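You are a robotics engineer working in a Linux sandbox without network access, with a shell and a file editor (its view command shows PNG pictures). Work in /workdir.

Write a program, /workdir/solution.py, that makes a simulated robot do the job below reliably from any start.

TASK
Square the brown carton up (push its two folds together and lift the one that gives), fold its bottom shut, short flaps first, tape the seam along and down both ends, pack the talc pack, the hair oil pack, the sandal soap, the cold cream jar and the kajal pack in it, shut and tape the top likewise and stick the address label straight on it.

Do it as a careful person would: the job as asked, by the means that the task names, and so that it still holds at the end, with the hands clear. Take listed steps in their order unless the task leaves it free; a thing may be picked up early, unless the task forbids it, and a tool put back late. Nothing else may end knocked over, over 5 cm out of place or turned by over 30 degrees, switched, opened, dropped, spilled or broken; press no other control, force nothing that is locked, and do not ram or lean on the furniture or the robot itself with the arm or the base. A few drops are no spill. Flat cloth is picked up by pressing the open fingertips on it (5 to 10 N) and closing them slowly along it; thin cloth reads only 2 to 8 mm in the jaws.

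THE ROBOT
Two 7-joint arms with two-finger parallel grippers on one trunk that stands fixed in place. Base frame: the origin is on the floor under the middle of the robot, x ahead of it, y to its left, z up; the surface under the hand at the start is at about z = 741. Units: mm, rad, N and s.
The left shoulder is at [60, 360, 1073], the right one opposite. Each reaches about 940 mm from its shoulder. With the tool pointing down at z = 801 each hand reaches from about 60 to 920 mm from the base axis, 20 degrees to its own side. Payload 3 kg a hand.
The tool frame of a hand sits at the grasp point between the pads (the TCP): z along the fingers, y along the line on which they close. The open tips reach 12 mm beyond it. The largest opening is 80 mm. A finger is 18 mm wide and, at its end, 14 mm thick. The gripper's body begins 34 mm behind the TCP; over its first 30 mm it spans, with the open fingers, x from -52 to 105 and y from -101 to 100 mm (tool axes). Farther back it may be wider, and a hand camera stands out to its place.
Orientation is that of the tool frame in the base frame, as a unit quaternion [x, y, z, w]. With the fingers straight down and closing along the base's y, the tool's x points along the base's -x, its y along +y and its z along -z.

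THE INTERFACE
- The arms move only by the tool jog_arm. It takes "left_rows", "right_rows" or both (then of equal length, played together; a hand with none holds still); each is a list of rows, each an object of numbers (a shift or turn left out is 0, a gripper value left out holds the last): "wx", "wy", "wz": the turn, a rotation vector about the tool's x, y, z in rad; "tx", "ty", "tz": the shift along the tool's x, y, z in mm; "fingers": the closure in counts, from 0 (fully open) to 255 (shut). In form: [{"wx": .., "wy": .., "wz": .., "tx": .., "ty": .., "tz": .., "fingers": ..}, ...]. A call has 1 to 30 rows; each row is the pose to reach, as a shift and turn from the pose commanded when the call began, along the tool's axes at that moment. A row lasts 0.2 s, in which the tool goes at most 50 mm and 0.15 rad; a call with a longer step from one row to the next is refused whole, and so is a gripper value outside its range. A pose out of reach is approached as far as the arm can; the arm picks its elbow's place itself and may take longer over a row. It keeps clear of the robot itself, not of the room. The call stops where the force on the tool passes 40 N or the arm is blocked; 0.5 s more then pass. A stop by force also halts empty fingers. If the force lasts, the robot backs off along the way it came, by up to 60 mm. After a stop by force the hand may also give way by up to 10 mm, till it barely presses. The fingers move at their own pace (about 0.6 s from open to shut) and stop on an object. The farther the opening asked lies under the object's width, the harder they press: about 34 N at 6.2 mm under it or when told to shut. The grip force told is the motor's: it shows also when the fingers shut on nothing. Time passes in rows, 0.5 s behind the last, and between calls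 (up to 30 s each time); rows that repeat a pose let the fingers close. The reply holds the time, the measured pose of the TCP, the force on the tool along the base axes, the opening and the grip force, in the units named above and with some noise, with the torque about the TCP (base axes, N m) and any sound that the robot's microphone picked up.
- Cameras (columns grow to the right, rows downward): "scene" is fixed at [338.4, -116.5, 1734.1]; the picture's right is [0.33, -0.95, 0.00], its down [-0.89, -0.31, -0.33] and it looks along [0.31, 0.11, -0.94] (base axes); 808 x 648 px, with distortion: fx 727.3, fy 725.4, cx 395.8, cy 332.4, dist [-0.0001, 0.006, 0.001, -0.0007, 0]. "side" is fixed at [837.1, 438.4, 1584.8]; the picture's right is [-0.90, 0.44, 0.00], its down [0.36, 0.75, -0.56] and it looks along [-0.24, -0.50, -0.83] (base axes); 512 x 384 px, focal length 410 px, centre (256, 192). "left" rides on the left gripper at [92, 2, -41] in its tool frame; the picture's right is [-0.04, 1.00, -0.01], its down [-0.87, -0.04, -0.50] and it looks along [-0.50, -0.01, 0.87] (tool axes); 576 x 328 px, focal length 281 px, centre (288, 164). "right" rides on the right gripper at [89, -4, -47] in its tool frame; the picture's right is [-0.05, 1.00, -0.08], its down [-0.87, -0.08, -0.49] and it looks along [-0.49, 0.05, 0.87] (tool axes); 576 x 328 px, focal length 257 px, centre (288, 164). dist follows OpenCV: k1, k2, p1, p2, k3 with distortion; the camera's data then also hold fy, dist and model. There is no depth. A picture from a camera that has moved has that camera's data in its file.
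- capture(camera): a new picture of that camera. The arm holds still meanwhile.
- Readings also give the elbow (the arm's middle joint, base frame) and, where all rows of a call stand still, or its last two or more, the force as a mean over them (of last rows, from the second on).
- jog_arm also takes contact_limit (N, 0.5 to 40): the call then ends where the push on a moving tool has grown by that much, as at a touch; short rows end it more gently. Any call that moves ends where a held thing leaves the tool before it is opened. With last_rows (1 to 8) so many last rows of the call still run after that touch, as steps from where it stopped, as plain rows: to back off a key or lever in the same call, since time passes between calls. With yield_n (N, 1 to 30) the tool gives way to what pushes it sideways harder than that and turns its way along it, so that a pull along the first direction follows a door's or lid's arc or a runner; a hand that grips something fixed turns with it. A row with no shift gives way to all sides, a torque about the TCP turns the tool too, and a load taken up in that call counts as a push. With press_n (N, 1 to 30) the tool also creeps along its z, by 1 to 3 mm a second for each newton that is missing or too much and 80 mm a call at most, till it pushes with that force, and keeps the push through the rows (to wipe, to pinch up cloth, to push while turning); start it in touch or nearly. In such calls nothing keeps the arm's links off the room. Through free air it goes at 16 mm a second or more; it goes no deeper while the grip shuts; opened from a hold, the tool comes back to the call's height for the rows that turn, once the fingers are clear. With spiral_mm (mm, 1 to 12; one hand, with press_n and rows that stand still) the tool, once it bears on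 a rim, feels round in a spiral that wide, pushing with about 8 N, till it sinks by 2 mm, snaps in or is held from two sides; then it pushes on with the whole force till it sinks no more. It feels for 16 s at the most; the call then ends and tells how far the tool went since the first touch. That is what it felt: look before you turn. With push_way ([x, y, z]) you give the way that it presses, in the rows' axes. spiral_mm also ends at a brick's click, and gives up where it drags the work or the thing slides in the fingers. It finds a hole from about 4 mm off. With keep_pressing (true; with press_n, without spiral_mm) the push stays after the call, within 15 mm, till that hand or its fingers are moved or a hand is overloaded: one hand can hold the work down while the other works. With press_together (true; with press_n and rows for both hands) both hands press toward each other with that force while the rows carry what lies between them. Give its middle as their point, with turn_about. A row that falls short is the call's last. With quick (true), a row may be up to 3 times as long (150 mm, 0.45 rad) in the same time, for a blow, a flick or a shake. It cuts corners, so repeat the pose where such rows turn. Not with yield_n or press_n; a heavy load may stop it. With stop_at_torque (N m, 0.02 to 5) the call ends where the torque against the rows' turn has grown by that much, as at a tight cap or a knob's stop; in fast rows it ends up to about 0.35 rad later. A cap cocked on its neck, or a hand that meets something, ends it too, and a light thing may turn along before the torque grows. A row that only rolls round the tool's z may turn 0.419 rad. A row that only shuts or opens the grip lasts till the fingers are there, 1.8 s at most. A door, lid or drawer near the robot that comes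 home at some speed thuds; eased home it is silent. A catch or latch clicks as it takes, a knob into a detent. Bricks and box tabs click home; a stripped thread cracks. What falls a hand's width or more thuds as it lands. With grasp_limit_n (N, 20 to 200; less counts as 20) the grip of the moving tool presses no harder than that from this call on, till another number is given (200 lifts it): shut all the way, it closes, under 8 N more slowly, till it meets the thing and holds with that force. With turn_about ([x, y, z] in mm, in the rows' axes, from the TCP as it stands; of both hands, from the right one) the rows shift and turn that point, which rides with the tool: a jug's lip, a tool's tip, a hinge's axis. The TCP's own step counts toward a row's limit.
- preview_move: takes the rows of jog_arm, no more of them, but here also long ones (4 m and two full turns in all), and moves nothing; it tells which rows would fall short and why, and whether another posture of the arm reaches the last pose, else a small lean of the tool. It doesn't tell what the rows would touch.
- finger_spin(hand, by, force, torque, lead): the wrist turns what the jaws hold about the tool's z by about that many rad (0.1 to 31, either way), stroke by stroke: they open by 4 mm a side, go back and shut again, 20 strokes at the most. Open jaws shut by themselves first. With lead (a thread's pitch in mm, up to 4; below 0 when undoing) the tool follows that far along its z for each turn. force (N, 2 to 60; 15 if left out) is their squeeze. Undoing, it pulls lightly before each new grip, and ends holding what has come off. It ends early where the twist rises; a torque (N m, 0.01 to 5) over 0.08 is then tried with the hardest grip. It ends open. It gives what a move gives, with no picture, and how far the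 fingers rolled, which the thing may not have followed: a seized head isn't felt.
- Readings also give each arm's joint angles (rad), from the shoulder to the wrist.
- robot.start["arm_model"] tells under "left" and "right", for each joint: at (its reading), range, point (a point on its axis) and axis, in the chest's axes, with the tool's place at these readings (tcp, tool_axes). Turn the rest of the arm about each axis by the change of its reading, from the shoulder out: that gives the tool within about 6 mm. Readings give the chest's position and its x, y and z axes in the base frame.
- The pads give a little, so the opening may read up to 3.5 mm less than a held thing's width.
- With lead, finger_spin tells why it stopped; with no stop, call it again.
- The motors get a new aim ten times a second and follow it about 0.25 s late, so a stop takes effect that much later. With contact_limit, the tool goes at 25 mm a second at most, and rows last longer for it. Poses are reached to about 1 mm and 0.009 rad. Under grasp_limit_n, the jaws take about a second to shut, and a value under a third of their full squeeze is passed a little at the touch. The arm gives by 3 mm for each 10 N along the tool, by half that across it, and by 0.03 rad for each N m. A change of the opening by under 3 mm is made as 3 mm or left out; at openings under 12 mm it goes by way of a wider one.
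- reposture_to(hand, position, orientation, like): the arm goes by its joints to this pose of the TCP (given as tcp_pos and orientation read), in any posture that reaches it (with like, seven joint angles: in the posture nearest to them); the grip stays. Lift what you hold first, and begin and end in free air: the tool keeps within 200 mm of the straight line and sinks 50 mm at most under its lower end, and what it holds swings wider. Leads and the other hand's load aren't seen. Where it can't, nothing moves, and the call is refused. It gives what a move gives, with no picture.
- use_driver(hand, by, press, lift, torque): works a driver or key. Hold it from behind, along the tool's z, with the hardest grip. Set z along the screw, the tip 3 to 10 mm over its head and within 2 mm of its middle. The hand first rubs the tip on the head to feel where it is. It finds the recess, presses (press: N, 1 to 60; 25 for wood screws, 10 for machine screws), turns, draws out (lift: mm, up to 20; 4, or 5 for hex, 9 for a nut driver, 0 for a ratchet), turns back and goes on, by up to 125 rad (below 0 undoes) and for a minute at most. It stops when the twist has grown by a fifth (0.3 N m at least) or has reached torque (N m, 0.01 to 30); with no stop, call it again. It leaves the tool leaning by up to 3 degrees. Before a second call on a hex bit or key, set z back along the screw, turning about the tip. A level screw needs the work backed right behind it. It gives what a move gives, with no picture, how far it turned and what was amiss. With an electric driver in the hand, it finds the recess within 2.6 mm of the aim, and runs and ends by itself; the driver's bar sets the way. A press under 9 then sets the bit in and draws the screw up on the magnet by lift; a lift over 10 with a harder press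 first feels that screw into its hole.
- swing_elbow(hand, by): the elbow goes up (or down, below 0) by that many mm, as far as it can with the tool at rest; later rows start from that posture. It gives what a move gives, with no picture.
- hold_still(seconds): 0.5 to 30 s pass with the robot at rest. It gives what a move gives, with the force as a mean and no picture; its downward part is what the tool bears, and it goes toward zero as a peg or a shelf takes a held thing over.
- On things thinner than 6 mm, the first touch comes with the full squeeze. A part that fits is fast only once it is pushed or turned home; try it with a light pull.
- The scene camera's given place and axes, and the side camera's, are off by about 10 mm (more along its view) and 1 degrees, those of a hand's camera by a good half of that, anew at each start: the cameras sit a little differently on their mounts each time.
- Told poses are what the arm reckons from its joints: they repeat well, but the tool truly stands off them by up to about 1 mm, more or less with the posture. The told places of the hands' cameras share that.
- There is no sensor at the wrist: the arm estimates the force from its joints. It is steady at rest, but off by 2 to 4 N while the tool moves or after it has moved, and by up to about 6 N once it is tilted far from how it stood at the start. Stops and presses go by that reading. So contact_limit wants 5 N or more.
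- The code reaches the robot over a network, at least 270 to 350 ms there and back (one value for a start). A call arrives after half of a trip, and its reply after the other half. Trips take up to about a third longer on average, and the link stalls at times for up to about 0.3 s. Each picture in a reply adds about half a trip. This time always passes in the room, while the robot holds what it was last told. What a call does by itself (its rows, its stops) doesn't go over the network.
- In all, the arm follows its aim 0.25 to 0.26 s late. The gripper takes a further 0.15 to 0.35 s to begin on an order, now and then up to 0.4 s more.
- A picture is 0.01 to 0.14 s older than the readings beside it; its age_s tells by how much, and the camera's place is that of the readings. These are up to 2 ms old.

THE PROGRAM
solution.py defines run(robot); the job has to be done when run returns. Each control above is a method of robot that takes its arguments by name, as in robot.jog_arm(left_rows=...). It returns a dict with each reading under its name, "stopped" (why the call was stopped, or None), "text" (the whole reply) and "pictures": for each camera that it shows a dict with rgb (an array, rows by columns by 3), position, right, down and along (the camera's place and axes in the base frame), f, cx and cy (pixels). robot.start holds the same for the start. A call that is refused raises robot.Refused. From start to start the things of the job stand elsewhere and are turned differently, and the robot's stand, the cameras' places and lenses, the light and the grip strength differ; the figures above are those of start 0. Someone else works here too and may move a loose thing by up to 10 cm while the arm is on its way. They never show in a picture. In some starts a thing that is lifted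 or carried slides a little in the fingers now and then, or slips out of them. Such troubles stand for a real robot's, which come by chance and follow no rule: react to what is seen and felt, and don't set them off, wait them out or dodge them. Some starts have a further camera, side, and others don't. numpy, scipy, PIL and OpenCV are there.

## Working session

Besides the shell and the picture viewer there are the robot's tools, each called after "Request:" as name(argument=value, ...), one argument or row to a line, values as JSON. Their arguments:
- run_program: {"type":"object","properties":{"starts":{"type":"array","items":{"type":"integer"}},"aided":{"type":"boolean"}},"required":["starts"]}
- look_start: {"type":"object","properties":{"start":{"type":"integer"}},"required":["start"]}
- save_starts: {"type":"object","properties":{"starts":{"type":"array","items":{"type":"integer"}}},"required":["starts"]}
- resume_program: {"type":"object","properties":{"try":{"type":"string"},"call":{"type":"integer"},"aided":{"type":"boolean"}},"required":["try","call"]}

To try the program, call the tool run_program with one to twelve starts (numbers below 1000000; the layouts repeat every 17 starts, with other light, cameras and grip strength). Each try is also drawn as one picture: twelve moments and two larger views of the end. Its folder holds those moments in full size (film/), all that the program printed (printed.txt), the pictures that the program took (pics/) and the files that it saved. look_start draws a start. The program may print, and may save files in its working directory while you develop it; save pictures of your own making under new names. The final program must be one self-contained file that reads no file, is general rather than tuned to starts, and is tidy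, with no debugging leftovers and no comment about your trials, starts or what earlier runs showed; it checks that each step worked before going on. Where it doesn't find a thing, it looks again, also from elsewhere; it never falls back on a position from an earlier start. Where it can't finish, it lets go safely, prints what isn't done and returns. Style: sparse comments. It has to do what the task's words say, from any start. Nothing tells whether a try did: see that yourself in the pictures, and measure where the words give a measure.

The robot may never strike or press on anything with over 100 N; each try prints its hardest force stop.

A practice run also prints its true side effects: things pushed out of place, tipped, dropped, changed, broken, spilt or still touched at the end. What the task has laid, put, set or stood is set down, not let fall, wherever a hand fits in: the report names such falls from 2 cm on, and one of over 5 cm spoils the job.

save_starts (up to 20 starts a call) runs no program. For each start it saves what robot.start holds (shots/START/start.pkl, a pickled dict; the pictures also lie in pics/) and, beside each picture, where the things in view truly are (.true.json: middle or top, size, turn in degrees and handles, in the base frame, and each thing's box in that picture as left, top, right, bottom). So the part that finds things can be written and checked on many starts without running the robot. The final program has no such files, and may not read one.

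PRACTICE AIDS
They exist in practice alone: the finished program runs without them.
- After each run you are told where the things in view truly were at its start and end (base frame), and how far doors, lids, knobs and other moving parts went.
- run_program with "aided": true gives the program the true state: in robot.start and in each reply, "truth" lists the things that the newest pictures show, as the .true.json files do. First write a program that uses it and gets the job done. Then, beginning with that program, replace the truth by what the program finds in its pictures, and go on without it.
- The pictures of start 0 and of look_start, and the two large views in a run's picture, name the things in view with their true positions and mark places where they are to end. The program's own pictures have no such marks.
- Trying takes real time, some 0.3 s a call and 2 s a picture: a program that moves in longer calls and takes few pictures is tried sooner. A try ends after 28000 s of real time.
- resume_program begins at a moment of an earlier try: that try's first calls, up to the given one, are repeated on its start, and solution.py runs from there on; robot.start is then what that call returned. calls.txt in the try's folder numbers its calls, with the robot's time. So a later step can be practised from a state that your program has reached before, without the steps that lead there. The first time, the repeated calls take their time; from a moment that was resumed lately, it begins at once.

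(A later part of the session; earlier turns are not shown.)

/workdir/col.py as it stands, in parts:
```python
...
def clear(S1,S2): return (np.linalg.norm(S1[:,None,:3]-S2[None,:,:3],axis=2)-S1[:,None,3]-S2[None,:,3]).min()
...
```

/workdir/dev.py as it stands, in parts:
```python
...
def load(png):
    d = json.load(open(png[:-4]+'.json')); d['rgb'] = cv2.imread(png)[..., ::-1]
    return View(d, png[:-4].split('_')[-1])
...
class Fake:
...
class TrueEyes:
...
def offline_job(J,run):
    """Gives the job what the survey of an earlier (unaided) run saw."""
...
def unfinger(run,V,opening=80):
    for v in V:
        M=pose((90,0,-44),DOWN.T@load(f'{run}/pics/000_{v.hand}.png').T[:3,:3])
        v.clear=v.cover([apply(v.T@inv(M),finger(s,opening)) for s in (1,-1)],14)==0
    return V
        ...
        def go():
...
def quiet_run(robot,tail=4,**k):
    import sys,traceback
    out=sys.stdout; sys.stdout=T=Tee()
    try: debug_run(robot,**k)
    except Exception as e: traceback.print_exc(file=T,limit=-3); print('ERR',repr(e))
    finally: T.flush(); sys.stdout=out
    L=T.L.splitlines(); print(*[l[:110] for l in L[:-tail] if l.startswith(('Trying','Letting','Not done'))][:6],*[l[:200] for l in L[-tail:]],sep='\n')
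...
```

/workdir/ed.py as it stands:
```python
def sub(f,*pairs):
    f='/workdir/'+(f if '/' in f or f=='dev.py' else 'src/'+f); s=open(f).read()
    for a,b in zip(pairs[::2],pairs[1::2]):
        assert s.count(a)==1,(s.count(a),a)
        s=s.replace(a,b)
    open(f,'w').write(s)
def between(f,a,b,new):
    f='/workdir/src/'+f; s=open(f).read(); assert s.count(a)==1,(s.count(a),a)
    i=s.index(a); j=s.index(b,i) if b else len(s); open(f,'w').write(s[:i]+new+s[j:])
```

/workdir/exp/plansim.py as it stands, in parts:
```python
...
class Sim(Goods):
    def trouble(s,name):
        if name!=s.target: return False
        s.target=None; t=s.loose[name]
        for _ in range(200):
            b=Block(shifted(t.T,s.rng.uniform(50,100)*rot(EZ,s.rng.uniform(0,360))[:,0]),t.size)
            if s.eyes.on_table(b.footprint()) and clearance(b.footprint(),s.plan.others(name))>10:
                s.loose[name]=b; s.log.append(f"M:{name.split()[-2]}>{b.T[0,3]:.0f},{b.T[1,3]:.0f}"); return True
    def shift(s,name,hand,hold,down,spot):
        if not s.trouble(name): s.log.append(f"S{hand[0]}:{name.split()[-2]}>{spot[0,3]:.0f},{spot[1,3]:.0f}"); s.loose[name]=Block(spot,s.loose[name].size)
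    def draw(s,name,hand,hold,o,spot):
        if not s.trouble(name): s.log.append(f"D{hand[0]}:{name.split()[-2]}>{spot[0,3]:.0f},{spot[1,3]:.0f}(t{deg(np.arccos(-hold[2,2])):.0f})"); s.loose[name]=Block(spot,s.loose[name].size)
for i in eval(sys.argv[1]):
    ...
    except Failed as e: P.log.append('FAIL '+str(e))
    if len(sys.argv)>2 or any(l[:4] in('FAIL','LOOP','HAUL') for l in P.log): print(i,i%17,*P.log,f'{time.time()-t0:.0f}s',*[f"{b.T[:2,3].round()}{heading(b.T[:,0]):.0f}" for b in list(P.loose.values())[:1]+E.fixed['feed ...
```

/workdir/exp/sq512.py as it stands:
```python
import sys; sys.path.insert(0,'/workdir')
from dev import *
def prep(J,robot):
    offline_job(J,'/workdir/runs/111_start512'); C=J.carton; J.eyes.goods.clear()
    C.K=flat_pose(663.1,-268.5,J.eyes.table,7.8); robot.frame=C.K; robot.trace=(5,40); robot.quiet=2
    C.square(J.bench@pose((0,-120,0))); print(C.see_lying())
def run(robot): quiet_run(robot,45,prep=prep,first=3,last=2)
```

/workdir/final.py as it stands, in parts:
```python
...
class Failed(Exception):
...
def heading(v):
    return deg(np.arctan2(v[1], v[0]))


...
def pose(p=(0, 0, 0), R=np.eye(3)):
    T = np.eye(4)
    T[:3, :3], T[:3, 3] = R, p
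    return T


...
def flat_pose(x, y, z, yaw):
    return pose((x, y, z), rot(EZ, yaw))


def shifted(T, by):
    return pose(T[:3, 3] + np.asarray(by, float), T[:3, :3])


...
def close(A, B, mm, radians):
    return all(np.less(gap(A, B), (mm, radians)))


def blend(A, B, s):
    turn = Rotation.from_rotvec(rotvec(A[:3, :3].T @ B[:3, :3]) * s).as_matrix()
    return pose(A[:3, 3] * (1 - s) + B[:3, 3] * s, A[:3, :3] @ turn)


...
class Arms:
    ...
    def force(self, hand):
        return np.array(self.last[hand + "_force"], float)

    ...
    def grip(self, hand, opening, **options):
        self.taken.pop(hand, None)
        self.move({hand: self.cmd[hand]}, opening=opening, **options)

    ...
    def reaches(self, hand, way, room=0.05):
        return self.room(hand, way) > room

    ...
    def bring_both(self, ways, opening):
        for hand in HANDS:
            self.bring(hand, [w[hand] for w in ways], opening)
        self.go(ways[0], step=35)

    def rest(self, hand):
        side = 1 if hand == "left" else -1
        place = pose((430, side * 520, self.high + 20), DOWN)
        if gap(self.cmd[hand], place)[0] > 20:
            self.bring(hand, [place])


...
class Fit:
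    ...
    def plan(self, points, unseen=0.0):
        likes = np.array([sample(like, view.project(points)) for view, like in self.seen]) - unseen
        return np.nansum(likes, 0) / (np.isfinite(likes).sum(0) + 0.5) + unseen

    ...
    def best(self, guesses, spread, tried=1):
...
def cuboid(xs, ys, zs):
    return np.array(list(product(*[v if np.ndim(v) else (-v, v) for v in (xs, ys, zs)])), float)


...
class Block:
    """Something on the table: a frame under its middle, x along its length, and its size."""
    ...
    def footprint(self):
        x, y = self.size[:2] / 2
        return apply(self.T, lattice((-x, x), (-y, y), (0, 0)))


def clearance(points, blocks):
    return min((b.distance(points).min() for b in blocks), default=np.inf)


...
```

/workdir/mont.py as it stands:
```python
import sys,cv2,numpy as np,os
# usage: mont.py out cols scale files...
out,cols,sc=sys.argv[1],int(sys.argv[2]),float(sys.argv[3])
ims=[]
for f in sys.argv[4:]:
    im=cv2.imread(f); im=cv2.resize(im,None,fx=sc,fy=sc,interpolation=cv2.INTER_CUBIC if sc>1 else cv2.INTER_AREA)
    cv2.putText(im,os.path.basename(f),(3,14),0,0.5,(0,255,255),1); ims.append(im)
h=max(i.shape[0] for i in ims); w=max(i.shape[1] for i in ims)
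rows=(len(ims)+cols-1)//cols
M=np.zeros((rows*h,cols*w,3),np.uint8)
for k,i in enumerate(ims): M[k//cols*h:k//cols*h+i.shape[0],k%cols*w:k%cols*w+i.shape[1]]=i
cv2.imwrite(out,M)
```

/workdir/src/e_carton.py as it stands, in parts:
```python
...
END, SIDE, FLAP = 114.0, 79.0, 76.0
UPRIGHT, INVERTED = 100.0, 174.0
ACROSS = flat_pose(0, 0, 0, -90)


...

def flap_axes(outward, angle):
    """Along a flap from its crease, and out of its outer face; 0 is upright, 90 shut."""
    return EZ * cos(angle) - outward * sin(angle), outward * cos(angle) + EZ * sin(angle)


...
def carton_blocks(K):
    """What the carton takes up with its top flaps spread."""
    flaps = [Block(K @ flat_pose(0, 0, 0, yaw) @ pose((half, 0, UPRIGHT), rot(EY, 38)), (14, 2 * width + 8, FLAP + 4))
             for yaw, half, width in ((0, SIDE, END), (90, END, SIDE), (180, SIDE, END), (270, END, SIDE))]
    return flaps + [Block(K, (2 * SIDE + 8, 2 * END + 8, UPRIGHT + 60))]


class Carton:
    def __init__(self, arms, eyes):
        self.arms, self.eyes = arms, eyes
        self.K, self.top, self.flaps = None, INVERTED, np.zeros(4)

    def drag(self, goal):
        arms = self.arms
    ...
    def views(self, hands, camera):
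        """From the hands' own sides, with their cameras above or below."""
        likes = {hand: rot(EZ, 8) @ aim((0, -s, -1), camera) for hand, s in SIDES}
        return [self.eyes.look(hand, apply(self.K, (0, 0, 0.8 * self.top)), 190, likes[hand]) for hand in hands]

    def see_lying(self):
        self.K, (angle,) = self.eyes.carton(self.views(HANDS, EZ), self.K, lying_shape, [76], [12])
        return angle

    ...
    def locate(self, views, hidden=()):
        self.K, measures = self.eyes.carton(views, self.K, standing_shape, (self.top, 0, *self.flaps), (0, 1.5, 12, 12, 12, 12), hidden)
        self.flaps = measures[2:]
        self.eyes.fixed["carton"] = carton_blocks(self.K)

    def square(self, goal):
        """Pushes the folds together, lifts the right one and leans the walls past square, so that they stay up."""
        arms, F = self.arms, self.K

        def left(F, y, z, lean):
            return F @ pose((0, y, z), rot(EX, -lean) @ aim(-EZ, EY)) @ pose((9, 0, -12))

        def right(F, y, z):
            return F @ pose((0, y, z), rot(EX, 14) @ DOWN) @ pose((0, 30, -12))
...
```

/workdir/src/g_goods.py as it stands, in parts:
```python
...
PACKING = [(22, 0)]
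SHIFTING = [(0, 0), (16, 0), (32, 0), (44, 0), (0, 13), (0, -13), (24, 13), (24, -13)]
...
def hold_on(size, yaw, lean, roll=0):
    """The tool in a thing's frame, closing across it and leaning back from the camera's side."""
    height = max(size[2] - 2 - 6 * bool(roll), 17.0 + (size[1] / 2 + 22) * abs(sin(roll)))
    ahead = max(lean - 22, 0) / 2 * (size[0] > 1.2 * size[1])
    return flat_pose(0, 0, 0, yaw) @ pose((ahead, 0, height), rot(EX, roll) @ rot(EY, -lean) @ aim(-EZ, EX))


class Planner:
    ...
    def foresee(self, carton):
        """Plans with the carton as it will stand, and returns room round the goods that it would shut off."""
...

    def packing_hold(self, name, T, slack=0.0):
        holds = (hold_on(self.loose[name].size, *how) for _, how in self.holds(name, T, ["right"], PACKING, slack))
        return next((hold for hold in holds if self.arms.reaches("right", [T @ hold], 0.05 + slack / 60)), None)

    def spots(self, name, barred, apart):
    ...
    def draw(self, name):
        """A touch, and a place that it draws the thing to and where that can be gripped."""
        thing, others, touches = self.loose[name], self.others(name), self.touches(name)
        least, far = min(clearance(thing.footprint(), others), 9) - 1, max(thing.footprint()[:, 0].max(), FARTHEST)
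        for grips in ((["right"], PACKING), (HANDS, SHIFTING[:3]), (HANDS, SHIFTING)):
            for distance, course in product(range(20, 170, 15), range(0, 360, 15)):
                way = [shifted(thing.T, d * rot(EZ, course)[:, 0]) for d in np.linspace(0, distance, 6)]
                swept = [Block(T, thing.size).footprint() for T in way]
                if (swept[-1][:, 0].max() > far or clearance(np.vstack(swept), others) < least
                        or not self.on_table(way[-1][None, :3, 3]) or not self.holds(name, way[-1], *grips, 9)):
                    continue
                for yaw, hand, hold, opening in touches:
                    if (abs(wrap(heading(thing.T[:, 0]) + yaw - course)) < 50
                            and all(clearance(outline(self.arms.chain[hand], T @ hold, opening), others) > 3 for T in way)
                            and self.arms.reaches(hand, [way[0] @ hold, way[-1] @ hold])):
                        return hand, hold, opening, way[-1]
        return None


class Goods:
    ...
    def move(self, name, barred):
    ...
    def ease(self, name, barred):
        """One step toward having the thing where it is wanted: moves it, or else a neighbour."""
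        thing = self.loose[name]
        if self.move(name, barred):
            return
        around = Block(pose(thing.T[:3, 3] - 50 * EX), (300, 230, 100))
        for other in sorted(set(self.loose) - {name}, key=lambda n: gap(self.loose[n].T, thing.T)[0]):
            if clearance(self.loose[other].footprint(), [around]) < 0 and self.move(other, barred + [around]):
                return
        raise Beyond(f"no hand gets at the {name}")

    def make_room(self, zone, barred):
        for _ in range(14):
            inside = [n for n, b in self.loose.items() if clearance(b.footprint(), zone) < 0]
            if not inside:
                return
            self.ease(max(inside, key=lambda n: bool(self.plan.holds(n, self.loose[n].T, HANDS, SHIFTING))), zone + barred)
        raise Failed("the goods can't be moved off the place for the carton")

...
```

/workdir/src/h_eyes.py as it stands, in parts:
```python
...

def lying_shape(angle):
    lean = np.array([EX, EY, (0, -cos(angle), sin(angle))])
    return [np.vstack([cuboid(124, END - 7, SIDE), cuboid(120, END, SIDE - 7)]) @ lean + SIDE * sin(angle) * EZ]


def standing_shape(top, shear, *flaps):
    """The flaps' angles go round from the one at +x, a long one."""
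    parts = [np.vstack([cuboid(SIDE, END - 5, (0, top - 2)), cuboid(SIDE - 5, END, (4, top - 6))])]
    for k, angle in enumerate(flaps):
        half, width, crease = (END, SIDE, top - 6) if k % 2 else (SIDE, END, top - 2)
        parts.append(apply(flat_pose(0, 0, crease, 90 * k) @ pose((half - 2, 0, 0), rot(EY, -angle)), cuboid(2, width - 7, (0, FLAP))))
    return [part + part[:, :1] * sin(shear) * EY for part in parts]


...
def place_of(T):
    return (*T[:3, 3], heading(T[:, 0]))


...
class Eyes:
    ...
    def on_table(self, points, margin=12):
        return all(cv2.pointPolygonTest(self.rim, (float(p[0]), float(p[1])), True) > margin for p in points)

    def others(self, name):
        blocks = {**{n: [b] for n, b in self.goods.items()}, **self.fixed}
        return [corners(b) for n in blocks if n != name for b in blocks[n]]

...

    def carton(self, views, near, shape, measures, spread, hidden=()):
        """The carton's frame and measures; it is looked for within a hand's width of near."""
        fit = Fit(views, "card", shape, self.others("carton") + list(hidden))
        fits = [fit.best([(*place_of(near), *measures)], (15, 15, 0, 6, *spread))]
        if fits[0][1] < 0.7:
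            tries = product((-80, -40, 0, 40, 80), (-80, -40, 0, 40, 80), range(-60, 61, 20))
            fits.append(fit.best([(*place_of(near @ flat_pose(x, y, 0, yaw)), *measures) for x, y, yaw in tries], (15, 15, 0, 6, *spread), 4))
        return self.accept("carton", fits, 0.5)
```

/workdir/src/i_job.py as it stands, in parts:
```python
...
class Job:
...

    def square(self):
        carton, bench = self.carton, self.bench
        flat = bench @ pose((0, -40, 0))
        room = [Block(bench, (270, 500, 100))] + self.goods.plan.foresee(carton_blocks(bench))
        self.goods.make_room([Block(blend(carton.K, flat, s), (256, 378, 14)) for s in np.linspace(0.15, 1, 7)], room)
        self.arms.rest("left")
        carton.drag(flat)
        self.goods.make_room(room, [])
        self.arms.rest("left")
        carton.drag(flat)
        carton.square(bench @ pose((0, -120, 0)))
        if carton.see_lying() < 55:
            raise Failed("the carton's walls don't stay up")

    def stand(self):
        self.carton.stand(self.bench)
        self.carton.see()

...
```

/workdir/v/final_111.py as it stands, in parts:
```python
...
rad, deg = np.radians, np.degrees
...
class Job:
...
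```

```bash
cd /workdir
cat ed.py; sed -n '/^class Fit/,$p' src/c_cam.py | sed -n '/def score/,$p' | head -90
(for r in runs/103_* runs/104_*; do python3 -c "
from dev import *
r='$r'; offline_job(Job(Fake(int(r[-3:])%17)),'/workdir/'+r)"; done > v/s1.txt 2>&1 &) ; (for r in runs/111_*; do python3 -c "
from dev import *
r='$r'; offline_job(Job(Fake(int(r[-3:])%17)),'/workdir/'+r)"; done > v/s2.txt 2>&1 &)
```

```text
def sub(f,*pairs):
    f='/workdir/'+(f if '/' in f or f=='dev.py' else 'src/'+f); s=open(f).read()
    for a,b in zip(pairs[::2],pairs[1::2]):
        assert s.count(a)==1,(s.count(a),a)
        s=s.replace(a,b)
    open(f,'w').write(s)
def between(f,a,b,new):
    f='/workdir/src/'+f; s=open(f).read(); assert s.count(a)==1,(s.count(a),a)
    i=s.index(a); j=s.index(b,i) if b else len(s); open(f,'w').write(s[:i]+new+s[j:])
        def score(x):
            return self.covered(guess + x * spread) - 5 * len(self.seen) * (x[2] ** 2 + np.sum(x[4:] ** 2))

        x = np.zeros(len(guess))
        best = score(x)
        for scale in scales:
            for _ in range(4):
                before = best
                for k, sign in product(np.flatnonzero(spread), (1, -1)):
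                    step = sign * scale * np.eye(len(x))[k]
                    while (trial := score(x + step)) > best + 0.5:
                        x, best = x + step, trial
                if best == before:
                    break
        return guess + x * spread

    def rim(self, view, parts):
        """Points on the outline, as weights of the parts' corners, and the way out at each."""
        corners = np.eye(sum(map(len, parts)))
        weights, normals, first = [], [], 0
        for part in parts:
            pixels = view.project(part)
            hull = cv2.convexHull(pixels.astype(np.float32), returnPoints=False)[:, 0]
            for a, b in zip(hull, np.roll(hull, -1)):
                dx, dy = pixels[b] - pixels[a] + 1e-9
                n = int(np.clip(np.hypot(dx, dy) / 3, 1, 40))
                t = (np.arange(n)[:, None] + 0.5) / n
                weights.append((1 - t) * corners[first + a] + t * corners[first + b])
                normals += [unit((dy, -dx))] * n
            first += len(part)
        weights, normals = np.vstack(weights), np.array(normals)
        beyond = view.project(weights @ np.vstack(parts))[:, None] + normals[:, None] * np.array([[2.5], [5]])
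        free = sample(view.cover(parts).astype(np.float32), beyond).max(1) < 0.3
        return weights[free], normals[free]

    def edges(self, view, like, parts, reach):
        weights, normals = self.rim(view, parts)
        if not len(weights):
            return view, weights, normals, np.zeros(0), np.zeros(0)
        pixels, steps = view.project(weights @ np.vstack(parts)), np.arange(-reach - 1.5, reach + 1.6, 0.5)
        profile = sample(like, pixels[:, None] + normals[:, None] * steps[:, None])
        shown = np.isfinite(profile).all(1)
        fall, steps = profile[shown, :-6] - profile[shown, 6:], steps[3:-3]
        peak = steps[(fall * (1 - 0.3 * (steps / reach) ** 2)).argmax(1)]
        crest = np.maximum(fall, 1e-6) ** 4 * (abs(steps - peak[:, None]) < 2.1)
        at = np.sum(pixels * normals, 1)[shown] + crest @ steps / crest.sum(1)
        return view, weights[shown], normals[shown], at, np.clip(fall.max(1) / 0.25 - 0.4, 0, 1)

    def refine(self, numbers, guess, spread):
        """The numbers that put the outline on the pictures' edges, and the share of it that lies on one."""
        free = np.flatnonzero(spread)
        numbers, seen = numbers.copy(), self.telling(numbers)

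        def misses(numbers):
            corners = np.vstack(self.parts(numbers))
            return np.concatenate([np.sum(view.project(w @ corners) * n, 1) - at for view, w, n, at, _ in found])

        for reach in (7, 5, 3, 3):
            found = [self.edges(view, like, self.parts(numbers), reach) for view, like in seen]
            strength = np.concatenate([f[-1] for f in found])
            for _ in range(4):
                miss = misses(numbers)
                J = np.column_stack([misses(numbers + 0.1 * np.eye(len(numbers))[k]) - miss for k in free]) * spread[free] / 0.1
                weight = strength / (3 + len(miss) / 50) / (1 + (3 * miss / reach) ** 2)
                pull = J.T @ (weight * miss) + (numbers - guess)[free] / spread[free]
                numbers[free] -= spread[free] * np.linalg.solve(J.T * weight @ J + np.eye(len(free)), pull)
        return numbers, strength @ (abs(misses(numbers)) < 1.7) / max(len(strength), 25)

    def best(self, guesses, spread, tried=1):
        spread, fits = np.array(spread, float), []
        for guess in sorted(np.array(guesses, float), key=self.covered)[-tried:]:
            rough = self.climb(guess, spread)
            guess[[0, 1, 3]] = rough[[0, 1, 3]]
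            fits.append(self.refine(rough, guess, spread))
        return max(fits, key=lambda fit: fit[1])
```

```bash
cd /workdir && python3 - <<'E'
from ed import *
sub('src/h_eyes.py','''    def carton(self, views, near, shape, measures, spread, hidden=()):
        """The carton's frame and measures; it is looked for within a hand's width of near."""
        fit = Fit(views, "card", shape, self.others("carton") + list(hidden))
        fits = [fit.best([(*place_of(near), *measures)], (15, 15, 0, 6, *spread))]
        if fits[0][1] < 0.7:
            tries = product((-80, -40, 0, 40, 80), (-80, -40, 0, 40, 80), range(-60, 61, 20))
            fits.append(fit.best([(*place_of(near @ flat_pose(x, y, 0, yaw)), *measures) for x, y, yaw in tries], (15, 15, 0, 6, *spread), 4))
''','''    def carton(self, views, near, shape, forms, spread, hidden=()):
        """The carton's frame, within a hand's width of near, and its measures, which are about those of one of the forms."""
        fit, spread = Fit(views, "card", shape, self.others("carton") + list(hidden)), (15, 15, 0, 6, *spread)
        fits = [fit.best([(*place_of(near), *form) for form in forms], spread)]
        if fits[0][1] < 0.7:
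            tries = product((-80, -40, 0, 40, 80), (-80, -40, 0, 40, 80), range(-60, 61, 20), forms)
            fits.append(fit.best([(*place_of(near @ flat_pose(x, y, 0, yaw)), *form) for x, y, yaw, form in tries], spread, 4))
''')
sub('src/e_carton.py','''        self.K, self.top, self.flaps = None, INVERTED, np.zeros(4)
''','''        self.K, self.top, self.flaps = None, INVERTED, np.zeros(4)
        self.floor = None
''','''        self.K, (angle,) = self.eyes.carton(self.views(HANDS, EZ), self.K, lying_shape, [76], [12])
''','''        self.K, (angle,) = self.eyes.carton(self.views(HANDS, EZ), self.K, lying_shape, [[a] for a in range(4, 80, 12)], [12])
''','''standing_shape, (self.top, 0, *self.flaps), (0, 1.5''','''standing_shape, [(self.top, 0, *self.flaps)], (0, 1.5''')
between('e_carton.py','    def square(self, goal):','    def stand(self','''    def feel_table(self):
        arms, F, floor = self.arms, self.K, {}
        arms.bring_both([beside_folds(F, 24), fold_pushers(F, (106, 6), (-115, 146), 25)], 60)
        arms.grip("left", 48)
        arms.go(beside_folds(F, 11), step=5)
        for hand in HANDS:
            if not arms.move({hand: beside_folds(F, -8)[hand]}, step=1, contact_limit=6):
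                raise Failed("the table isn't felt beside the carton")
            floor[hand] = arms.cmd[hand][2, 3] - beside_folds(F, 0)[hand][2, 3]
            arms.go({hand: shifted(arms.cmd[hand], 2 * EZ)})
        self.floor = floor

    def square(self, goal, start):
        """Pushes the folds together, lifts the right one and leans the walls past square, so that they stay up."""
        arms, F = self.arms, self.K @ pose((0, 75 * cos(start) - 75, 0))

        def pushers(F, left, right, lean=11):
            return fold_pushers(F, np.add(left, (0, self.floor["left"])), np.add(right, (0, self.floor["right"])), lean)

        def rising(a, radius=None):
            s = np.interp(a, (max(start, 33), 72), (0, 1))
            radius = radius or np.interp(a, (35, 50, 100, 120), (142, 146, 146, 150))
            left = np.interp(a, (35, 50, 68), (177, 182, 186)), np.interp(a, (13, 33, 72), (0, 4, 6.5))
            return pushers(blend(F, goal, s), left, (-35 - radius * cos(a), level * (1 - s) + s + radius * sin(a)), 11 + 14 * s)

        def meeting(out, up=0):
            return pushers(F, (186 + out, 3 + up), (-35 - 150 * cos(start) - out, 5 + 150 * sin(start) + up))

        def squeeze():
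            return (arms.force("left") - arms.force("right")) @ F[:3, 1] / 2

        level = 3.0
        if start > FLAT:
            arms.bring_both([meeting(14, 25), rising(90)], 60)
            arms.grip("left", 48)
            arms.go([meeting(14), meeting(-3)] + [rising(a) for a in range(10, 36, 5) if a > start + 3], step=3)
        else:
            self.feel_table()
            # The right finger has to bear on the upper layer alone: lower, the carton lifts as a plate; higher, it slips.
            for _ in range(4):
                arms.go([{h: shifted(T, 17 * s * F[:3, 1]) for (h, s), T in zip(SIDES, rising(2).values())}, rising(2)], step=2.5)
                pushed = squeeze()
                stiff = pushed > 6 and (arms.move([rising(a) for a in (4, 8, 13, 19, 25, 30, 35)], step=3) or squeeze() > pushed + 7)
                print("   squeeze", level, pushed, squeeze())  # DEBUG
                if not stiff and squeeze() > 6:
                    break
                arms.go([rising(2), beside_folds(F, self.floor["left"] + 12)], step=4)
                level += 1.1 if stiff else -1.3
            else:
                raise Failed("neither fold of the carton gives")
        arms.go([rising(a) for a in range(40, 91, 5) if a > start + 3], step=6)
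        arms.go({"left": [fold_pushers(goal, tip, tip, 25)["left"] for tip in ((215, 50), (380, 290))]})
        arms.go({"right": [rising(a)["right"] for a in range(95, 131, 5)]}, step=8)
        arms.go({"right": [rising(a, 150)["right"] for a in range(125, 84, -5)]}, step=8)
        arms.go({"right": [rising(72, 152)["right"], rising(68, 200)["right"]]}, step=8)
        self.K = goal @ pose((0, 52, 0))

''')
sub('src/e_carton.py','''def flap_axes(outward''','''def fold_pushers(F, left, right, lean):
    """Both hands with a fingertip's edge at (y, z) in the flat carton's frame."""
    return {"left": F @ pose((0, *left), rot(EX, -lean) @ aim(-EZ, EY)) @ pose((9, 0, -12)),
            "right": F @ pose((0, *right), rot(EX, 14) @ DOWN) @ pose((0, 30, -12))}


def beside_folds(F, z):
    return fold_pushers(F, (196, z), (-196, z + 2), 11)


def flap_axes(outward''','''UPRIGHT, INVERTED = 100.0, 174.0
''','''UPRIGHT, INVERTED = 100.0, 174.0
FLAT, SQUARED = 4.0, 55.0
''')
between('i_job.py','    def square(self):','    def stand(self','''    def fetch_flat(self):
        carton, bench = self.carton, self.bench
        flat = bench @ pose((0, -40, 0))
        room = [Block(bench, (270, 500, 100))] + self.goods.plan.foresee(carton_blocks(bench))
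        self.goods.make_room([Block(blend(carton.K, flat, s), (256, 378, 14)) for s in np.linspace(0.15, 1, 7)], room)
        self.arms.rest("left")
        carton.drag(flat)
        self.goods.make_room(room, [])
        self.arms.rest("left")
        carton.drag(flat)

    def square(self):
        carton = self.carton
        angle = carton.see_lying() if carton.floor else 0
        if angle <= FLAT:
            self.fetch_flat()
        if angle < SQUARED:
            carton.square(self.bench @ pose((0, -120, 0)), angle)
            if carton.see_lying() < SQUARED:
                raise Failed("the carton's walls don't stay up")

''')
sub('src/g_goods.py','''    def packing_hold(self, name, T, slack=0.0):
        holds = (hold_on(self.loose[name].size, *how) for _, how in self.holds(name, T, ["right"], PACKING, slack))
        return next((hold for hold in holds if self.arms.reaches("right", [T @ hold], 0.05 + slack / 60)), None)
''','''    def best_hold(self, name, T, hands, slants, slack=0.0):
        holds = ((hand, hold_on(self.loose[name].size, *how)) for hand, how in self.holds(name, T, hands, slants, slack))
        return next((hold for hand, hold in holds if self.arms.reaches(hand, [T @ hold], 0.05 + slack / 60)), None)

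    def packing_hold(self, name, T, slack=0.0):
        return self.best_hold(name, T, ["right"], PACKING, slack)
''','''        """A touch, and a place that it draws the thing to and where that can be gripped."""''','''        """A touch, and a place that it draws the thing to and where that can be gripped better than now."""''',
'''(HANDS, SHIFTING)):
            for distance''','''(HANDS, SHIFTING)):
            if self.best_hold(name, thing.T, *grips) is not None:
                break
            for distance''',
'''        around = Block(pose(thing.T[:3, 3] - 50 * EX), (300, 230, 100))
        for other in sorted(set(self.loose) - {name}, key=lambda n: gap(self.loose[n].T, thing.T)[0]):
            if''','''        for wide, other in product((230, 400), sorted(set(self.loose) - {name}, key=lambda n: gap(self.loose[n].T, thing.T)[0])):
            around = Block(pose(thing.T[:3, 3] - 50 * EX), (wide + 70, wide, 100))
            if''')
E
cat > exp/plansim2.py <<'E'
"""The planner on real surveys, with noise in what it sees and does. usage: runs-glob seeds mover?"""
import sys; sys.path.insert(0,'/workdir')
from dev import *
class Sim(Goods):
    def put(s,name,T,mm,dg): r=s.rng; s.loose[name]=Block(T@flat_pose(*r.normal(0,mm,2),0,r.normal(0,dg)*(name!=JAR)),s.loose[name].size)
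    def trouble(s,name):
        if name!=s.target: return False
        s.target=None; t=s.loose[name]
        for _ in range(200):
            b=Block(shifted(t.T,s.rng.uniform(50,100)*rot(EZ,s.rng.uniform(0,360))[:,0]),t.size)
            if s.eyes.on_table(b.footprint()) and clearance(b.footprint(),s.plan.others(name))>10 and b.footprint()[:,0].max()<960:
                s.loose[name]=b; s.log.append(f"M:{name.split()[-2]}>{b.T[0,3]:.0f},{b.T[1,3]:.0f}"); return True
    def shift(s,name,hand,hold,down,spot):
        if not s.trouble(name): s.log.append(f"S{hand[0]}:{name.split()[-2]}>{spot[0,3]:.0f},{spot[1,3]:.0f}"); s.put(name,spot,1,1)
    def draw(s,name,hand,hold,o,spot):
        if not s.trouble(name): s.log.append(f"D{hand[0]}:{name.split()[-2]}>{spot[0,3]:.0f},{spot[1,3]:.0f}"); s.put(name,spot,4,3)
    def pack(s,n,*a):
        for k in range(10):
            if s.plan.packing_hold(n,s.loose[n].T) is None: s.ease(n,[])
            elif not s.trouble(n): s.loose.pop(n); s.log.append('ok'); return
        raise Failed('LOOP '+n)
    def widen(s,K): pass
for run in sorted(glob.glob('/workdir/runs/'+sys.argv[1])):
  for seed in eval(sys.argv[2]):
    t0=time.time(); i=int(run[-3:]); J=Job(Fake(i%17)); offline_job(J,run); E=J.eyes; C=J.carton
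    P=J.goods=Sim(J.arms,E); P.log=[]; P.rng=rng=np.random.default_rng([i,seed]); P.target=GOODS[(i+seed)%5] if seed>=10 else None
    for n in GOODS: P.put(n,E.goods[n].T,1,.7)
    J.arms.rest=lambda h:None
    def drag(G):
        if not close(C.K,G,14,.08): C.K=G@flat_pose(*rng.uniform(-8,8,2),0,rng.uniform(-3,3)); E.fixed['carton']=[Block(C.K,(252,374,14))]
        P.log.append('|')
    def haul(aside=0): C.K=J.bench@flat_pose(rng.normal(0,6),rng.normal(-aside,6),0,rng.normal(0,4)); E.fixed['carton']=carton_blocks(C.K); P.log+=['HAUL']*bool(aside)
    C.drag=drag; J.haul=haul
    try:
        J.fetch_flat(); haul()
        for n in GOODS: J.pack(n)
    except Failed as e: P.log.append('FAIL '+str(e))
    moves=sum(l[0] in 'SD' for l in P.log)
    if len(sys.argv)>3 or moves>9 or P.log[-1]!='ok': print(i,i%17,seed,*P.log,f'{time.time()-t0:.0f}s',*[f"{b.T[:2,3].round()}{heading(b.T[:,0]):.0f}" for b in list(P.loose.values())[:1]],flush=True)
    else: print(i,moves,f'{time.time()-t0:.0f}s',end='; ',flush=True)
E
sleep 200; ls runs/1{03,04,11}_*/survey.pkl | wc -l; cat v/s1.txt v/s2.txt; python3 exp/plansim2.py 111_start511 'range(3)' v
```

```text
29
511 1 0 | Sr:sandal>700,20 Dr:talc>829,-77 Dr:talc>799,-94 Sl:sandal>700,60 Sl:kajal>600,80 Sl:sandal>720,240 Sr:talc>700,40 | ok Dl:oil>752,30 ok Sl:sandal>700,60 ok ok ok 23s
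511 1 1 | Sr:sandal>700,20 Dr:talc>827,-77 Dr:talc>794,-83 Sl:sandal>700,80 Dl:oil>732,6 Sl:oil>620,260 Sl:kajal>600,100 Sl:sandal>740,240 Sr:talc>700,40 | ok ok Sl:sandal>700,80 ok ok ok 27s
511 1 2 | Sr:sandal>700,20 Dr:talc>828,-76 Dr:talc>796,-82 Sl:sandal>700,80 Dl:oil>751,31 Sl:oil>620,260 Sl:kajal>600,80 Sl:sandal>740,240 Sr:talc>700,40 | ok ok Sl:sandal>700,60 ok ok ok 26s
```

```bash
cd /workdir && (python3 exp/plansim2.py '10[34]_*' 'range(3)' > v/p1.txt 2>&1 &) ; (python3 exp/plansim2.py '111_*' 'range(4)' > v/p2.txt 2>&1 &) ; cat > exp/sq512.py <<'E'
import sys; sys.path.insert(0,'/workdir')
from dev import *
def prep(J,robot):
    offline_job(J,'/workdir/runs/111_start512'); C=J.carton; J.eyes.goods.clear()
    C.K=flat_pose(663.1,-268.5,J.eyes.table,7.8); robot.frame=C.K; robot.trace=(12,22); robot.quiet=2
    C.floor={h:z-(beside_folds(np.eye(4),0)[h][2,3]) for h,z in (('left',12.7),('right',21.8))}; print(C.floor)
def run(robot): quiet_run(robot,24,prep=prep,first=2,last=3)
E
cp exp/sq512.py solution.py
```

```text
(no output)
```

Request:
resume_program(
  try="111_start512",
  call=77,
  aided=true,
)

```text
start 512: the program ran to its end; ended at 334 s after 60 calls; force stops 1, the hardest at 40 N; side effects: none; picture: runs/114_start512/film.png
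truly, at the start (base frame, mm): brown carton middle [727.0, -17.0, 732.0], turned -100.0 degrees; talc pack middle [886.0, 201.0, 744.0], turned -164.0 degrees; brown carton inside top [685.0, -10.0, 809.0], turned -100.0 degrees; hair oil pack middle [556.0, 155.0, 747.0], turned -70.0 degrees; sandal soap middle [542.0, 331.0, 743.0], turned 0.0 degrees; cold cream jar middle [632.0, 384.0, 748.0], turned 25.0 degrees; kajal pack middle [672.0, 253.0, 740.0], turned 150.0 degrees; address label middle [774.0, 313.0, 805.0], turned -83.0 degrees; brown carton back bottom flap middle [616.0, -150.0, 741.0], turned to 0.0 degrees (shut 90.0, open 0.0); brown carton right bottom flap middle [614.0, -185.0, 735.0], turned to -0.0 degrees (shut 90.0, open 0.0); brown carton front bottom flap middle [642.0, -3.0, 732.0], turned to 0.0 degrees (shut 90.0, open 0.0); brown carton left bottom flap middle [652.0, 31.0, 739.0], turned to 0.0 degrees (shut 90.0, open 0.0); brown carton back wall middle [701.0, -165.0, 741.0], turned to 178.0 degrees (shut 90.0, open 0.0); brown carton left wall middle [733.0, 17.0, 739.0], turned to 2.0 degrees (shut 90.0, open 0.0); label feeder middle [800.0, 316.0, 768.0], turned -83.0 degrees; brown carton back top flap middle [786.0, -180.0, 741.0], turned to 0.0 degrees (shut 90.0, open 0.0)
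truly, at the end (base frame, mm): brown carton middle [669.0, -282.0, 732.0], turned -81.0 degrees; talc pack middle [886.0, 201.0, 744.0], turned -164.0 degrees; brown carton inside top [627.0, -288.0, 809.0], turned -81.0 degrees; hair oil pack middle [556.0, 155.0, 747.0], turned -70.0 degrees; sandal soap middle [542.0, 331.0, 743.0], turned 0.0 degrees; cold cream jar middle [632.0, 384.0, 748.0], turned 25.0 degrees; kajal pack middle [672.0, 253.0, 740.0], turned 150.0 degrees; address label middle [774.0, 313.0, 805.0], turned -83.0 degrees; brown carton back bottom flap middle [606.0, -441.0, 759.0], turned to 0.0 degrees (shut 90.0, open 0.0); brown carton right bottom flap middle [615.0, -476.0, 744.0], turned to 0.5 degrees (shut 90.0, open 0.0); brown carton back wall middle [691.0, -428.0, 759.0], turned to 171.2 degrees (shut 90.0, open 0.0); brown carton front bottom flap middle [583.0, -295.0, 733.0], turned to 0.8 degrees (shut 90.0, open 0.0); brown carton left bottom flap middle [582.0, -259.0, 748.0], turned to -0.3 degrees (shut 90.0, open 0.0)
truly, parts that move: brown carton back bottom flap turns from 90 (shut) to 0 (open) degrees: 0 at the start, 0 to 0 on the way, 0 at the end; brown carton right bottom flap turns from 90 (shut) to 0 (open) degrees: -0 at the start, -0 to 0.5 on the way, 0.5 at the end; brown carton front bottom flap turns from 90 (shut) to 0 (open) degrees: 0 at the start, 0 to 0.9 on the way, 0.8 at the end; brown carton left bottom flap turns from 90 (shut) to 0 (open) degrees: 0 at the start, -0.3 to 0 on the way, -0.3 at the end; brown carton back wall turns from 90 (shut) to 0 (open) degrees: 178 at the start, 140.2 to 178 on the way, 171.2 at the end; brown carton left wall turns from 90 (shut) to 0 (open) degrees: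 2 at the start, 2 to 39.8 on the way, 8.8 at the end; brown carton back top flap turns from 90 (shut) to 0 (open) degrees: 0 at the start, 0 to 0 on the way, 0 at the end; brown carton front top flap turns from 90 (shut) to 0 (open) degrees: 0 at the start, 0 to 0.6 on the way, 0.6 at the end
[17] L -2.0 302.9 315.5 F 2.4 1.4 -1.6 | R 1.7 -168.0 205.7 F 2.1 1.3 0.8 | a=9 4.5 -80.0 13.8 yaw91 xz0 zz-0  
[18] L -64.4 219.9 345.6 F -0.1 1.4 -1.8 | R 1.5 -167.9 205.9 F 1.9 -0.4 -0.1 | a=9 4.5 -80.0 13.8 yaw91 xz0 zz-0  
[19] L -64.6 220.3 345.5 F 0.9 1.4 -1.6 | R 1.6 -167.9 205.9 F 2.1 -0.4 -0.2 | a=9 4.5 -80.0 13.8 yaw91 xz0 zz-0  
[21] L -64.5 220.3 345.4 F 1.6 0.3 -0.8 | R -11.1 -164.7 314.3 F 1.0 -0.4 -0.4 | a=9 4.5 -80.0 13.8 yaw91 xz0 zz-0  
[22] L -64.7 220.4 345.7 F 3.3 0.9 -2.2 | R 2.0 -229.3 344.9 F 2.3 -0.1 1.2 | a=9 4.5 -80.0 13.8 yaw91 xz0 zz-0  
   [23] see carton 676 -346 9 [12] q82 e(-1.9 1.1 0.3) a9 
   !! job:55
Trying to square the carton up: the carton's walls don't stay up.
== 2 square the carton up [25] 231s real 38
   [28] near wall jog_arm -83
   [29] see carton 676 -346 9 [12] q80 e(-1.7 1.7 0.3) a9 
   [48] see carton 678 -354 9 [12] q87 e(-1.6 1.1 0.3) a9 
   !! job:55
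Trying to square the carton up: the carton's walls don't stay up.
== 2 square the carton up [50] 302s real 73
   [53] near wall jog_arm -84
   !! job:49 carton:71 carton:68 eyes:94 arms:168
Trying to square the carton up: a move was stopped: stopped in row 13 (right hand): the arm was blocked; the commanded pose is now the measured one.
== 2 square the carton up [55] 318s real 80
   [58] near wall jog_arm -86
   !! job:49 carton:71 carton:68 eyes:94 arms:168
Trying to square the carton up: a move was stopped: stopped in row 13 (right hand): the arm was blocked; the commanded pose is now the measured one.
Not done: square the carton up; stand it bottom up.
END 333.6 88
```

```bash
cd /workdir && ls runs/114_start512/film; grep -v '^\[' runs/114_start512/log.txt | head -8; sed -n '/^class Chain/,$p' src/a_kin.py; python3 mont.py v/a.png 2 1 $(ls runs/114_start512/film/* | tail -4)
```

```text
00_115s.png
01_130s.png
02_138s.png
03_157s.png
04_174s.png
05_189s.png
06_211s.png
07_223s.png
08_249s.png
09_283s.png
10_299s.png
11_334s.png
{'left': np.float64(2.6377547570169355), 'right': np.float64(0.89879441669801)}
== 2 square the carton up [0] 160s real 0
   [4] see carton 668 -285 9 [10] q83 e(-1.4 2.0 0.4) a7 
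   [23] see carton 676 -346 9 [12] q82 e(-1.9 1.1 0.3) a9 
   !! job:55
Trying to square the carton up: the carton's walls don't stay up.
== 2 square the carton up [25] 231s real 38
   [28] near wall jog_arm -83
class Chain:
    """One arm's joints, to foresee what it can reach."""

    def __init__(self, model, chest):
        self.zero = np.array(model["at"])
        self.low, self.high = np.array(model["range"]).T
        self.points = apply(chest, model["point"])
        self.axes = np.array([chest[:3, :3] @ unit(a) for a in model["axis"]])
        self.skew = np.array([np.cross(np.eye(3), a) for a in self.axes])
        self.skew2 = self.skew @ self.skew
        self.tool = chest @ pose(model["tcp"], Rotation.from_matrix(np.array(model["tool_axes"]).T).as_matrix())
        self.shoulder = self.points[0]
        self.low[3] = max(self.low[3], 0.55)
        self.wary = np.array([0.1, 0.1, 0.1, 0, 0.1, 0.1, 0.2])

    def forward(self, q):
        d = (q - self.zero)[:, None, None]
        turns = np.eye(3) + np.sin(d) * self.skew + (1 - np.cos(d)) * self.skew2
        R, p = np.eye(3), np.zeros(3)
        points, axes = np.empty((7, 3)), np.empty((7, 3))
        for i in range(7):
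            points[i], axes[i] = R @ self.points[i] + p, R @ self.axes[i]
            R = R @ turns[i]
            p = points[i] - R @ self.points[i]
        return pose(p, R) @ self.tool, points, axes

    def wrist(self, T):
        back = T[:3, 3] - 207 * T[:3, 2]
        toward = self.shoulder - back
        return back + 88 * unit(toward - toward @ T[:3, 2] * T[:3, 2])

    def span(self, T):
        """From the shoulder to the wrist; the stretched arm has 720."""
        return np.linalg.norm(self.wrist(T) - self.shoulder)

    def solve(self, goal, q, steps=25):
        """Joint angles near q for that pose, and by how many mm they miss it."""
        q = q.copy()
        for k in range(steps + 1):
            T, points, axes = self.forward(q)
            error = np.r_[(goal[:3, 3] - T[:3, 3]) / 300, cv2.Rodrigues(goal[:3, :3] @ T[:3, :3].T)[0][:, 0]]
            miss = 300 * np.linalg.norm(error)
            if k == steps or (miss < 0.5 and k >= 2):
                return q, miss
            J = np.vstack([np.cross(axes, T[:3, 3] - points).T / 300, axes.T])
            ease = 0.3 * (np.maximum(self.low + 0.5 - q, 0) - np.maximum(q - self.high + 0.5, 0)) * (k < steps - 8)
            for _ in range(2):
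                back = J.T @ np.linalg.inv(J @ J.T + 0.002 * np.eye(6))
                dq = back @ error + ease - back @ (J @ ease)
                ended = ((q <= self.low) & (dq < 0)) | ((q >= self.high) & (dq > 0))
                if not ended.any():
                    break
                J[:, ended] = 0
            q = np.clip(q + dq / max(1.0, np.abs(dq).max() / 0.3), self.low, self.high)

    def follow(self, q, poses):
        """The posture at the end of the way, and the least room on it; below 0 if the way fails."""
        room, here = 9.0, self.forward(q)[0]
        for goal in poses:
            d, a = gap(here, goal)
            n = int(max(d / 80, a / 0.3)) + 1
            for i in range(n):
                q, miss = self.solve(blend(here, goal, (i + 1) / n), q)
                if miss > 1.5:
                    return q, -miss
                elbow = self.forward(q)[1][3] - self.shoulder
                room = min(room, max(0, (np.minimum(q - self.low, self.high - q) - self.wary).min()), (elbow[2] + 90) / 300,
                           0.15 + abs(q[5]) / 2)
            here = goal
        return q, room

    def posture(self, poses, near):
        """A posture at the first pose, with the elbow up, from which the others are best followed; and its room."""
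        toward = rad(heading(poses[0][:3, 3] - 200 * poses[0][:3, 2] - self.shoulder))
        side = np.sign(self.shoulder[1])
        seeds = [near] + [np.array([toward + side * swing, 0.5, -side * swing, 1.7, q5, 0.9, q7])
                          for swing in (0.0, 0.7) for q5 in (-1.3, 0.0, 1.3) for q7 in (-2.4, 0.8)]
        best = (-np.inf, near, -9.0)
        for seed in seeds:
            q, miss = self.solve(poses[0], seed, 50)
            if miss < 1.0:
                room = self.follow(q, poses)[1]
                score = min(room, 0.5) - 0.02 * np.abs(q - near).sum()
                if score > best[0]:
                    best = (score, q, room)
        return best[1:]
```

View /workdir/v/a.png

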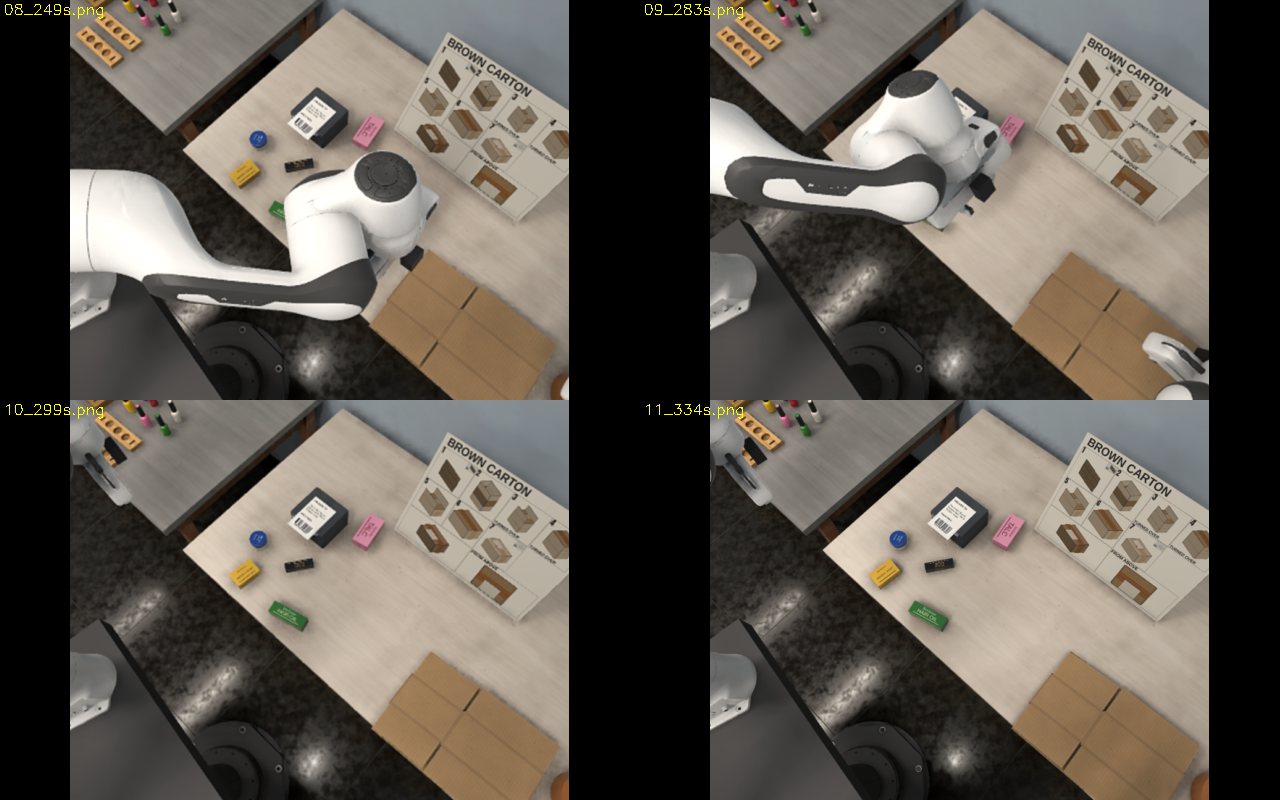

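```bash
cd /workdir && python3 - <<'E'
from ed import *
between('h_eyes.py','def lying_shape(angle):','def standing_shape','''def lying_shape(angle):
    wall = np.array([EX, *flap_axes(EY, 90 - angle)])
    half = np.vstack([cuboid(124, END - 7, (0, 4)) + (SIDE - 4) * wall[1], cuboid(120, SIDE - 7, (0, 4)) @ wall + (END - 4) * EY])
    return [np.vstack([half, -half]) + half[:, 2].max() * EZ]


''')
sub('src/e_carton.py','''        """From the hands' own sides, with their cameras above or below."""
''','''        """From the hands' own sides, with their cameras above or below, and their wrists not far past the table's end."""
        distance = np.clip(self.K[1, 3] - self.eyes.rim[:, 0, 1].min() - 190, 90, 190)
''','''0.8 * self.top)), 190, likes''','''0.8 * self.top)), distance, likes''',
'''if a > start + 3], step=3)
''','''if a > start + 3], step=3)
            if start < 30 and squeeze() < 6:
                raise Failed("the finger has missed the carton's fold")
''')
E
python3 - <<'E'
import sys; sys.path.insert(0,'/workdir')
from dev import *
run='/workdir/runs/111_start512'; J=Job(Fake(2)); offline_job(J,run); E=J.eyes; E.goods.clear(); C=J.carton
acc=E.accept; E.accept=lambda w,f,l:(print(' q',[round(float(x[1]),2) for x in f],end=' '),acc(w,f,l))[1]
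fs=[f'{run}/pics/128_left.png',f'{run}/pics/132_right.png']+[f for r in (113,114) for f in sorted(glob.glob(f'/workdir/runs/{r}_start512/pics/*.png')) if '/000_' not in f][0:]
print([f[-30:] for f in fs])
for a,b in zip(fs[::2],fs[1::2]):
    W=unfinger(run,[load(a),load(b)],80)
    for v in W: v.T=v.T@E.offset[v.hand]; v.log=v.log-E.tone[v.hand]; v.colours=E.colours[v.hand]
    C.views=lambda *a:W
    for y in (-268,-308):
        C.K=flat_pose(665,y,E.table,8); t=time.time(); print(round(C.see_lying(),1),np.array(place_of(C.K)),round(time.time()-t,1))
E
cat v/p1.txt; echo; cat v/p2.txt
```

```text
['111_start512/pics/128_left.png', '11_start512/pics/132_right.png', '13_start512/pics/076_right.png', '113_start512/pics/102_left.png', '13_start512/pics/105_right.png', '114_start512/pics/104_left.png', '14_start512/pics/106_right.png', '114_start512/pics/126_left.png', '14_start512/pics/130_right.png', '114_start512/pics/135_left.png', '14_start512/pics/137_right.png', '114_start512/pics/156_left.png', '14_start512/pics/159_right.png', '114_start512/pics/164_left.png', '114_start512/pics/170_left.png']
 q [0.9] 41.4 [ 664.7 -283.4  731.1    8.2] 0.1
 q [0.9] 41.4 [ 664.7 -283.4  731.1    8.2] 0.1
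 q [0.58, 0.58] 2.2 [ 662.3 -268.5  731.1    8.1] 0.6
 q [0.52, 0.57] 2.2 [ 662.3 -268.5  731.1    8.1] 0.6
 q [0.23, 0.48] 401 5 10s; 401 6 10s; 401 5 10s; 404 4 5s; 404 3 4s; 404 5 5s; 408 1 1s; 408 1 1s; 408 1 1s; 409 9 26s; 409 8 19s; 409 8 13s; 410 5 4s; 410 5 3s; 410 5 4s; 411 3 5s; 411 4 7s; 411 3 5s; 412 4 4s; 412 4 3s; 412 4 3s; 415 3 5s; 415 3 4s; 415 3 3s; 402 4 3s; 
510 1 1s; 510 1 1s; 510 1 1s; 510 1 1s; 511 9 23s; 511 1 1 | Sr:sandal>700,20 Dr:talc>827,-77 Dr:talc>794,-83 Sl:sandal>700,80 Dl:oil>732,6 Sl:oil>620,260 Sl:kajal>600,100 Sl:sandal>740,240 Sr:talc>700,40 | ok ok Sl:sandal>700,80 ok ok ok 27s
511 1 2 | Sr:sandal>700,20 Dr:talc>828,-76 Dr:talc>796,-82 Sl:sandal>700,80 Dl:oil>751,31 Sl:oil>620,260 Sl:kajal>600,80 Sl:sandal>740,240 Sr:talc>700,40 | ok ok Sl:sandal>700,60 ok ok ok 27s
511 8 12s; 512 5 4s; 512 5 4s; 512 5 4s; 512 5 3s; 513 4 3s; 513 3 2s; 513 4 5s; 513 4 4s; 514 4 3s; 514 4 3s; 514 4 3s; 514 4 3s; 515 6 4s; 515 5 4s; 515 5 4s; 515 5 4s; 516 2 2s; 516 2 2s; 516 2 2s; 516 2 2s; 517 3 4s; Traceback (most recent call last):
  File "<stdin>", line 12, in <module>
  File "/workdir/src/e_carton.py", line 72, in see_lying
    self.K, (angle,) = self.eyes.carton(self.views(HANDS, EZ), self.K, lying_shape, [[a] for a in range(4, 80, 12)], [12])
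                       ~~~~~~~~~~~~~~~~^^^^^^^^^^^^^^^^^^^^^^^^^^^^^^^^^^^^^^^^^^^^^^^^^^^^^^^^^^^^^^^^^^^^^^^^^^^^^^^^^^^
  File "/workdir/src/h_eyes.py", line 265, in carton
    return self.accept("carton", fits, 0.5)
           ~~~~~~~~~~~^^^^^^^^^^^^^^^^^^^^^
  File "<stdin>", line 4, in <lambda>
  File "/workdir/src/h_eyes.py", line 146, in accept
    raise Unseen(f"the {what} isn't seen")
dev.Unseen: the carton isn't seen
```

```bash
cd /workdir && sed -i 's/robot.trace=(12,22)/robot.trace=(9,15)/; s/robot,24,/robot,17,/' exp/sq512.py && cp exp/sq512.py solution.py
```

```text
(no output)
```

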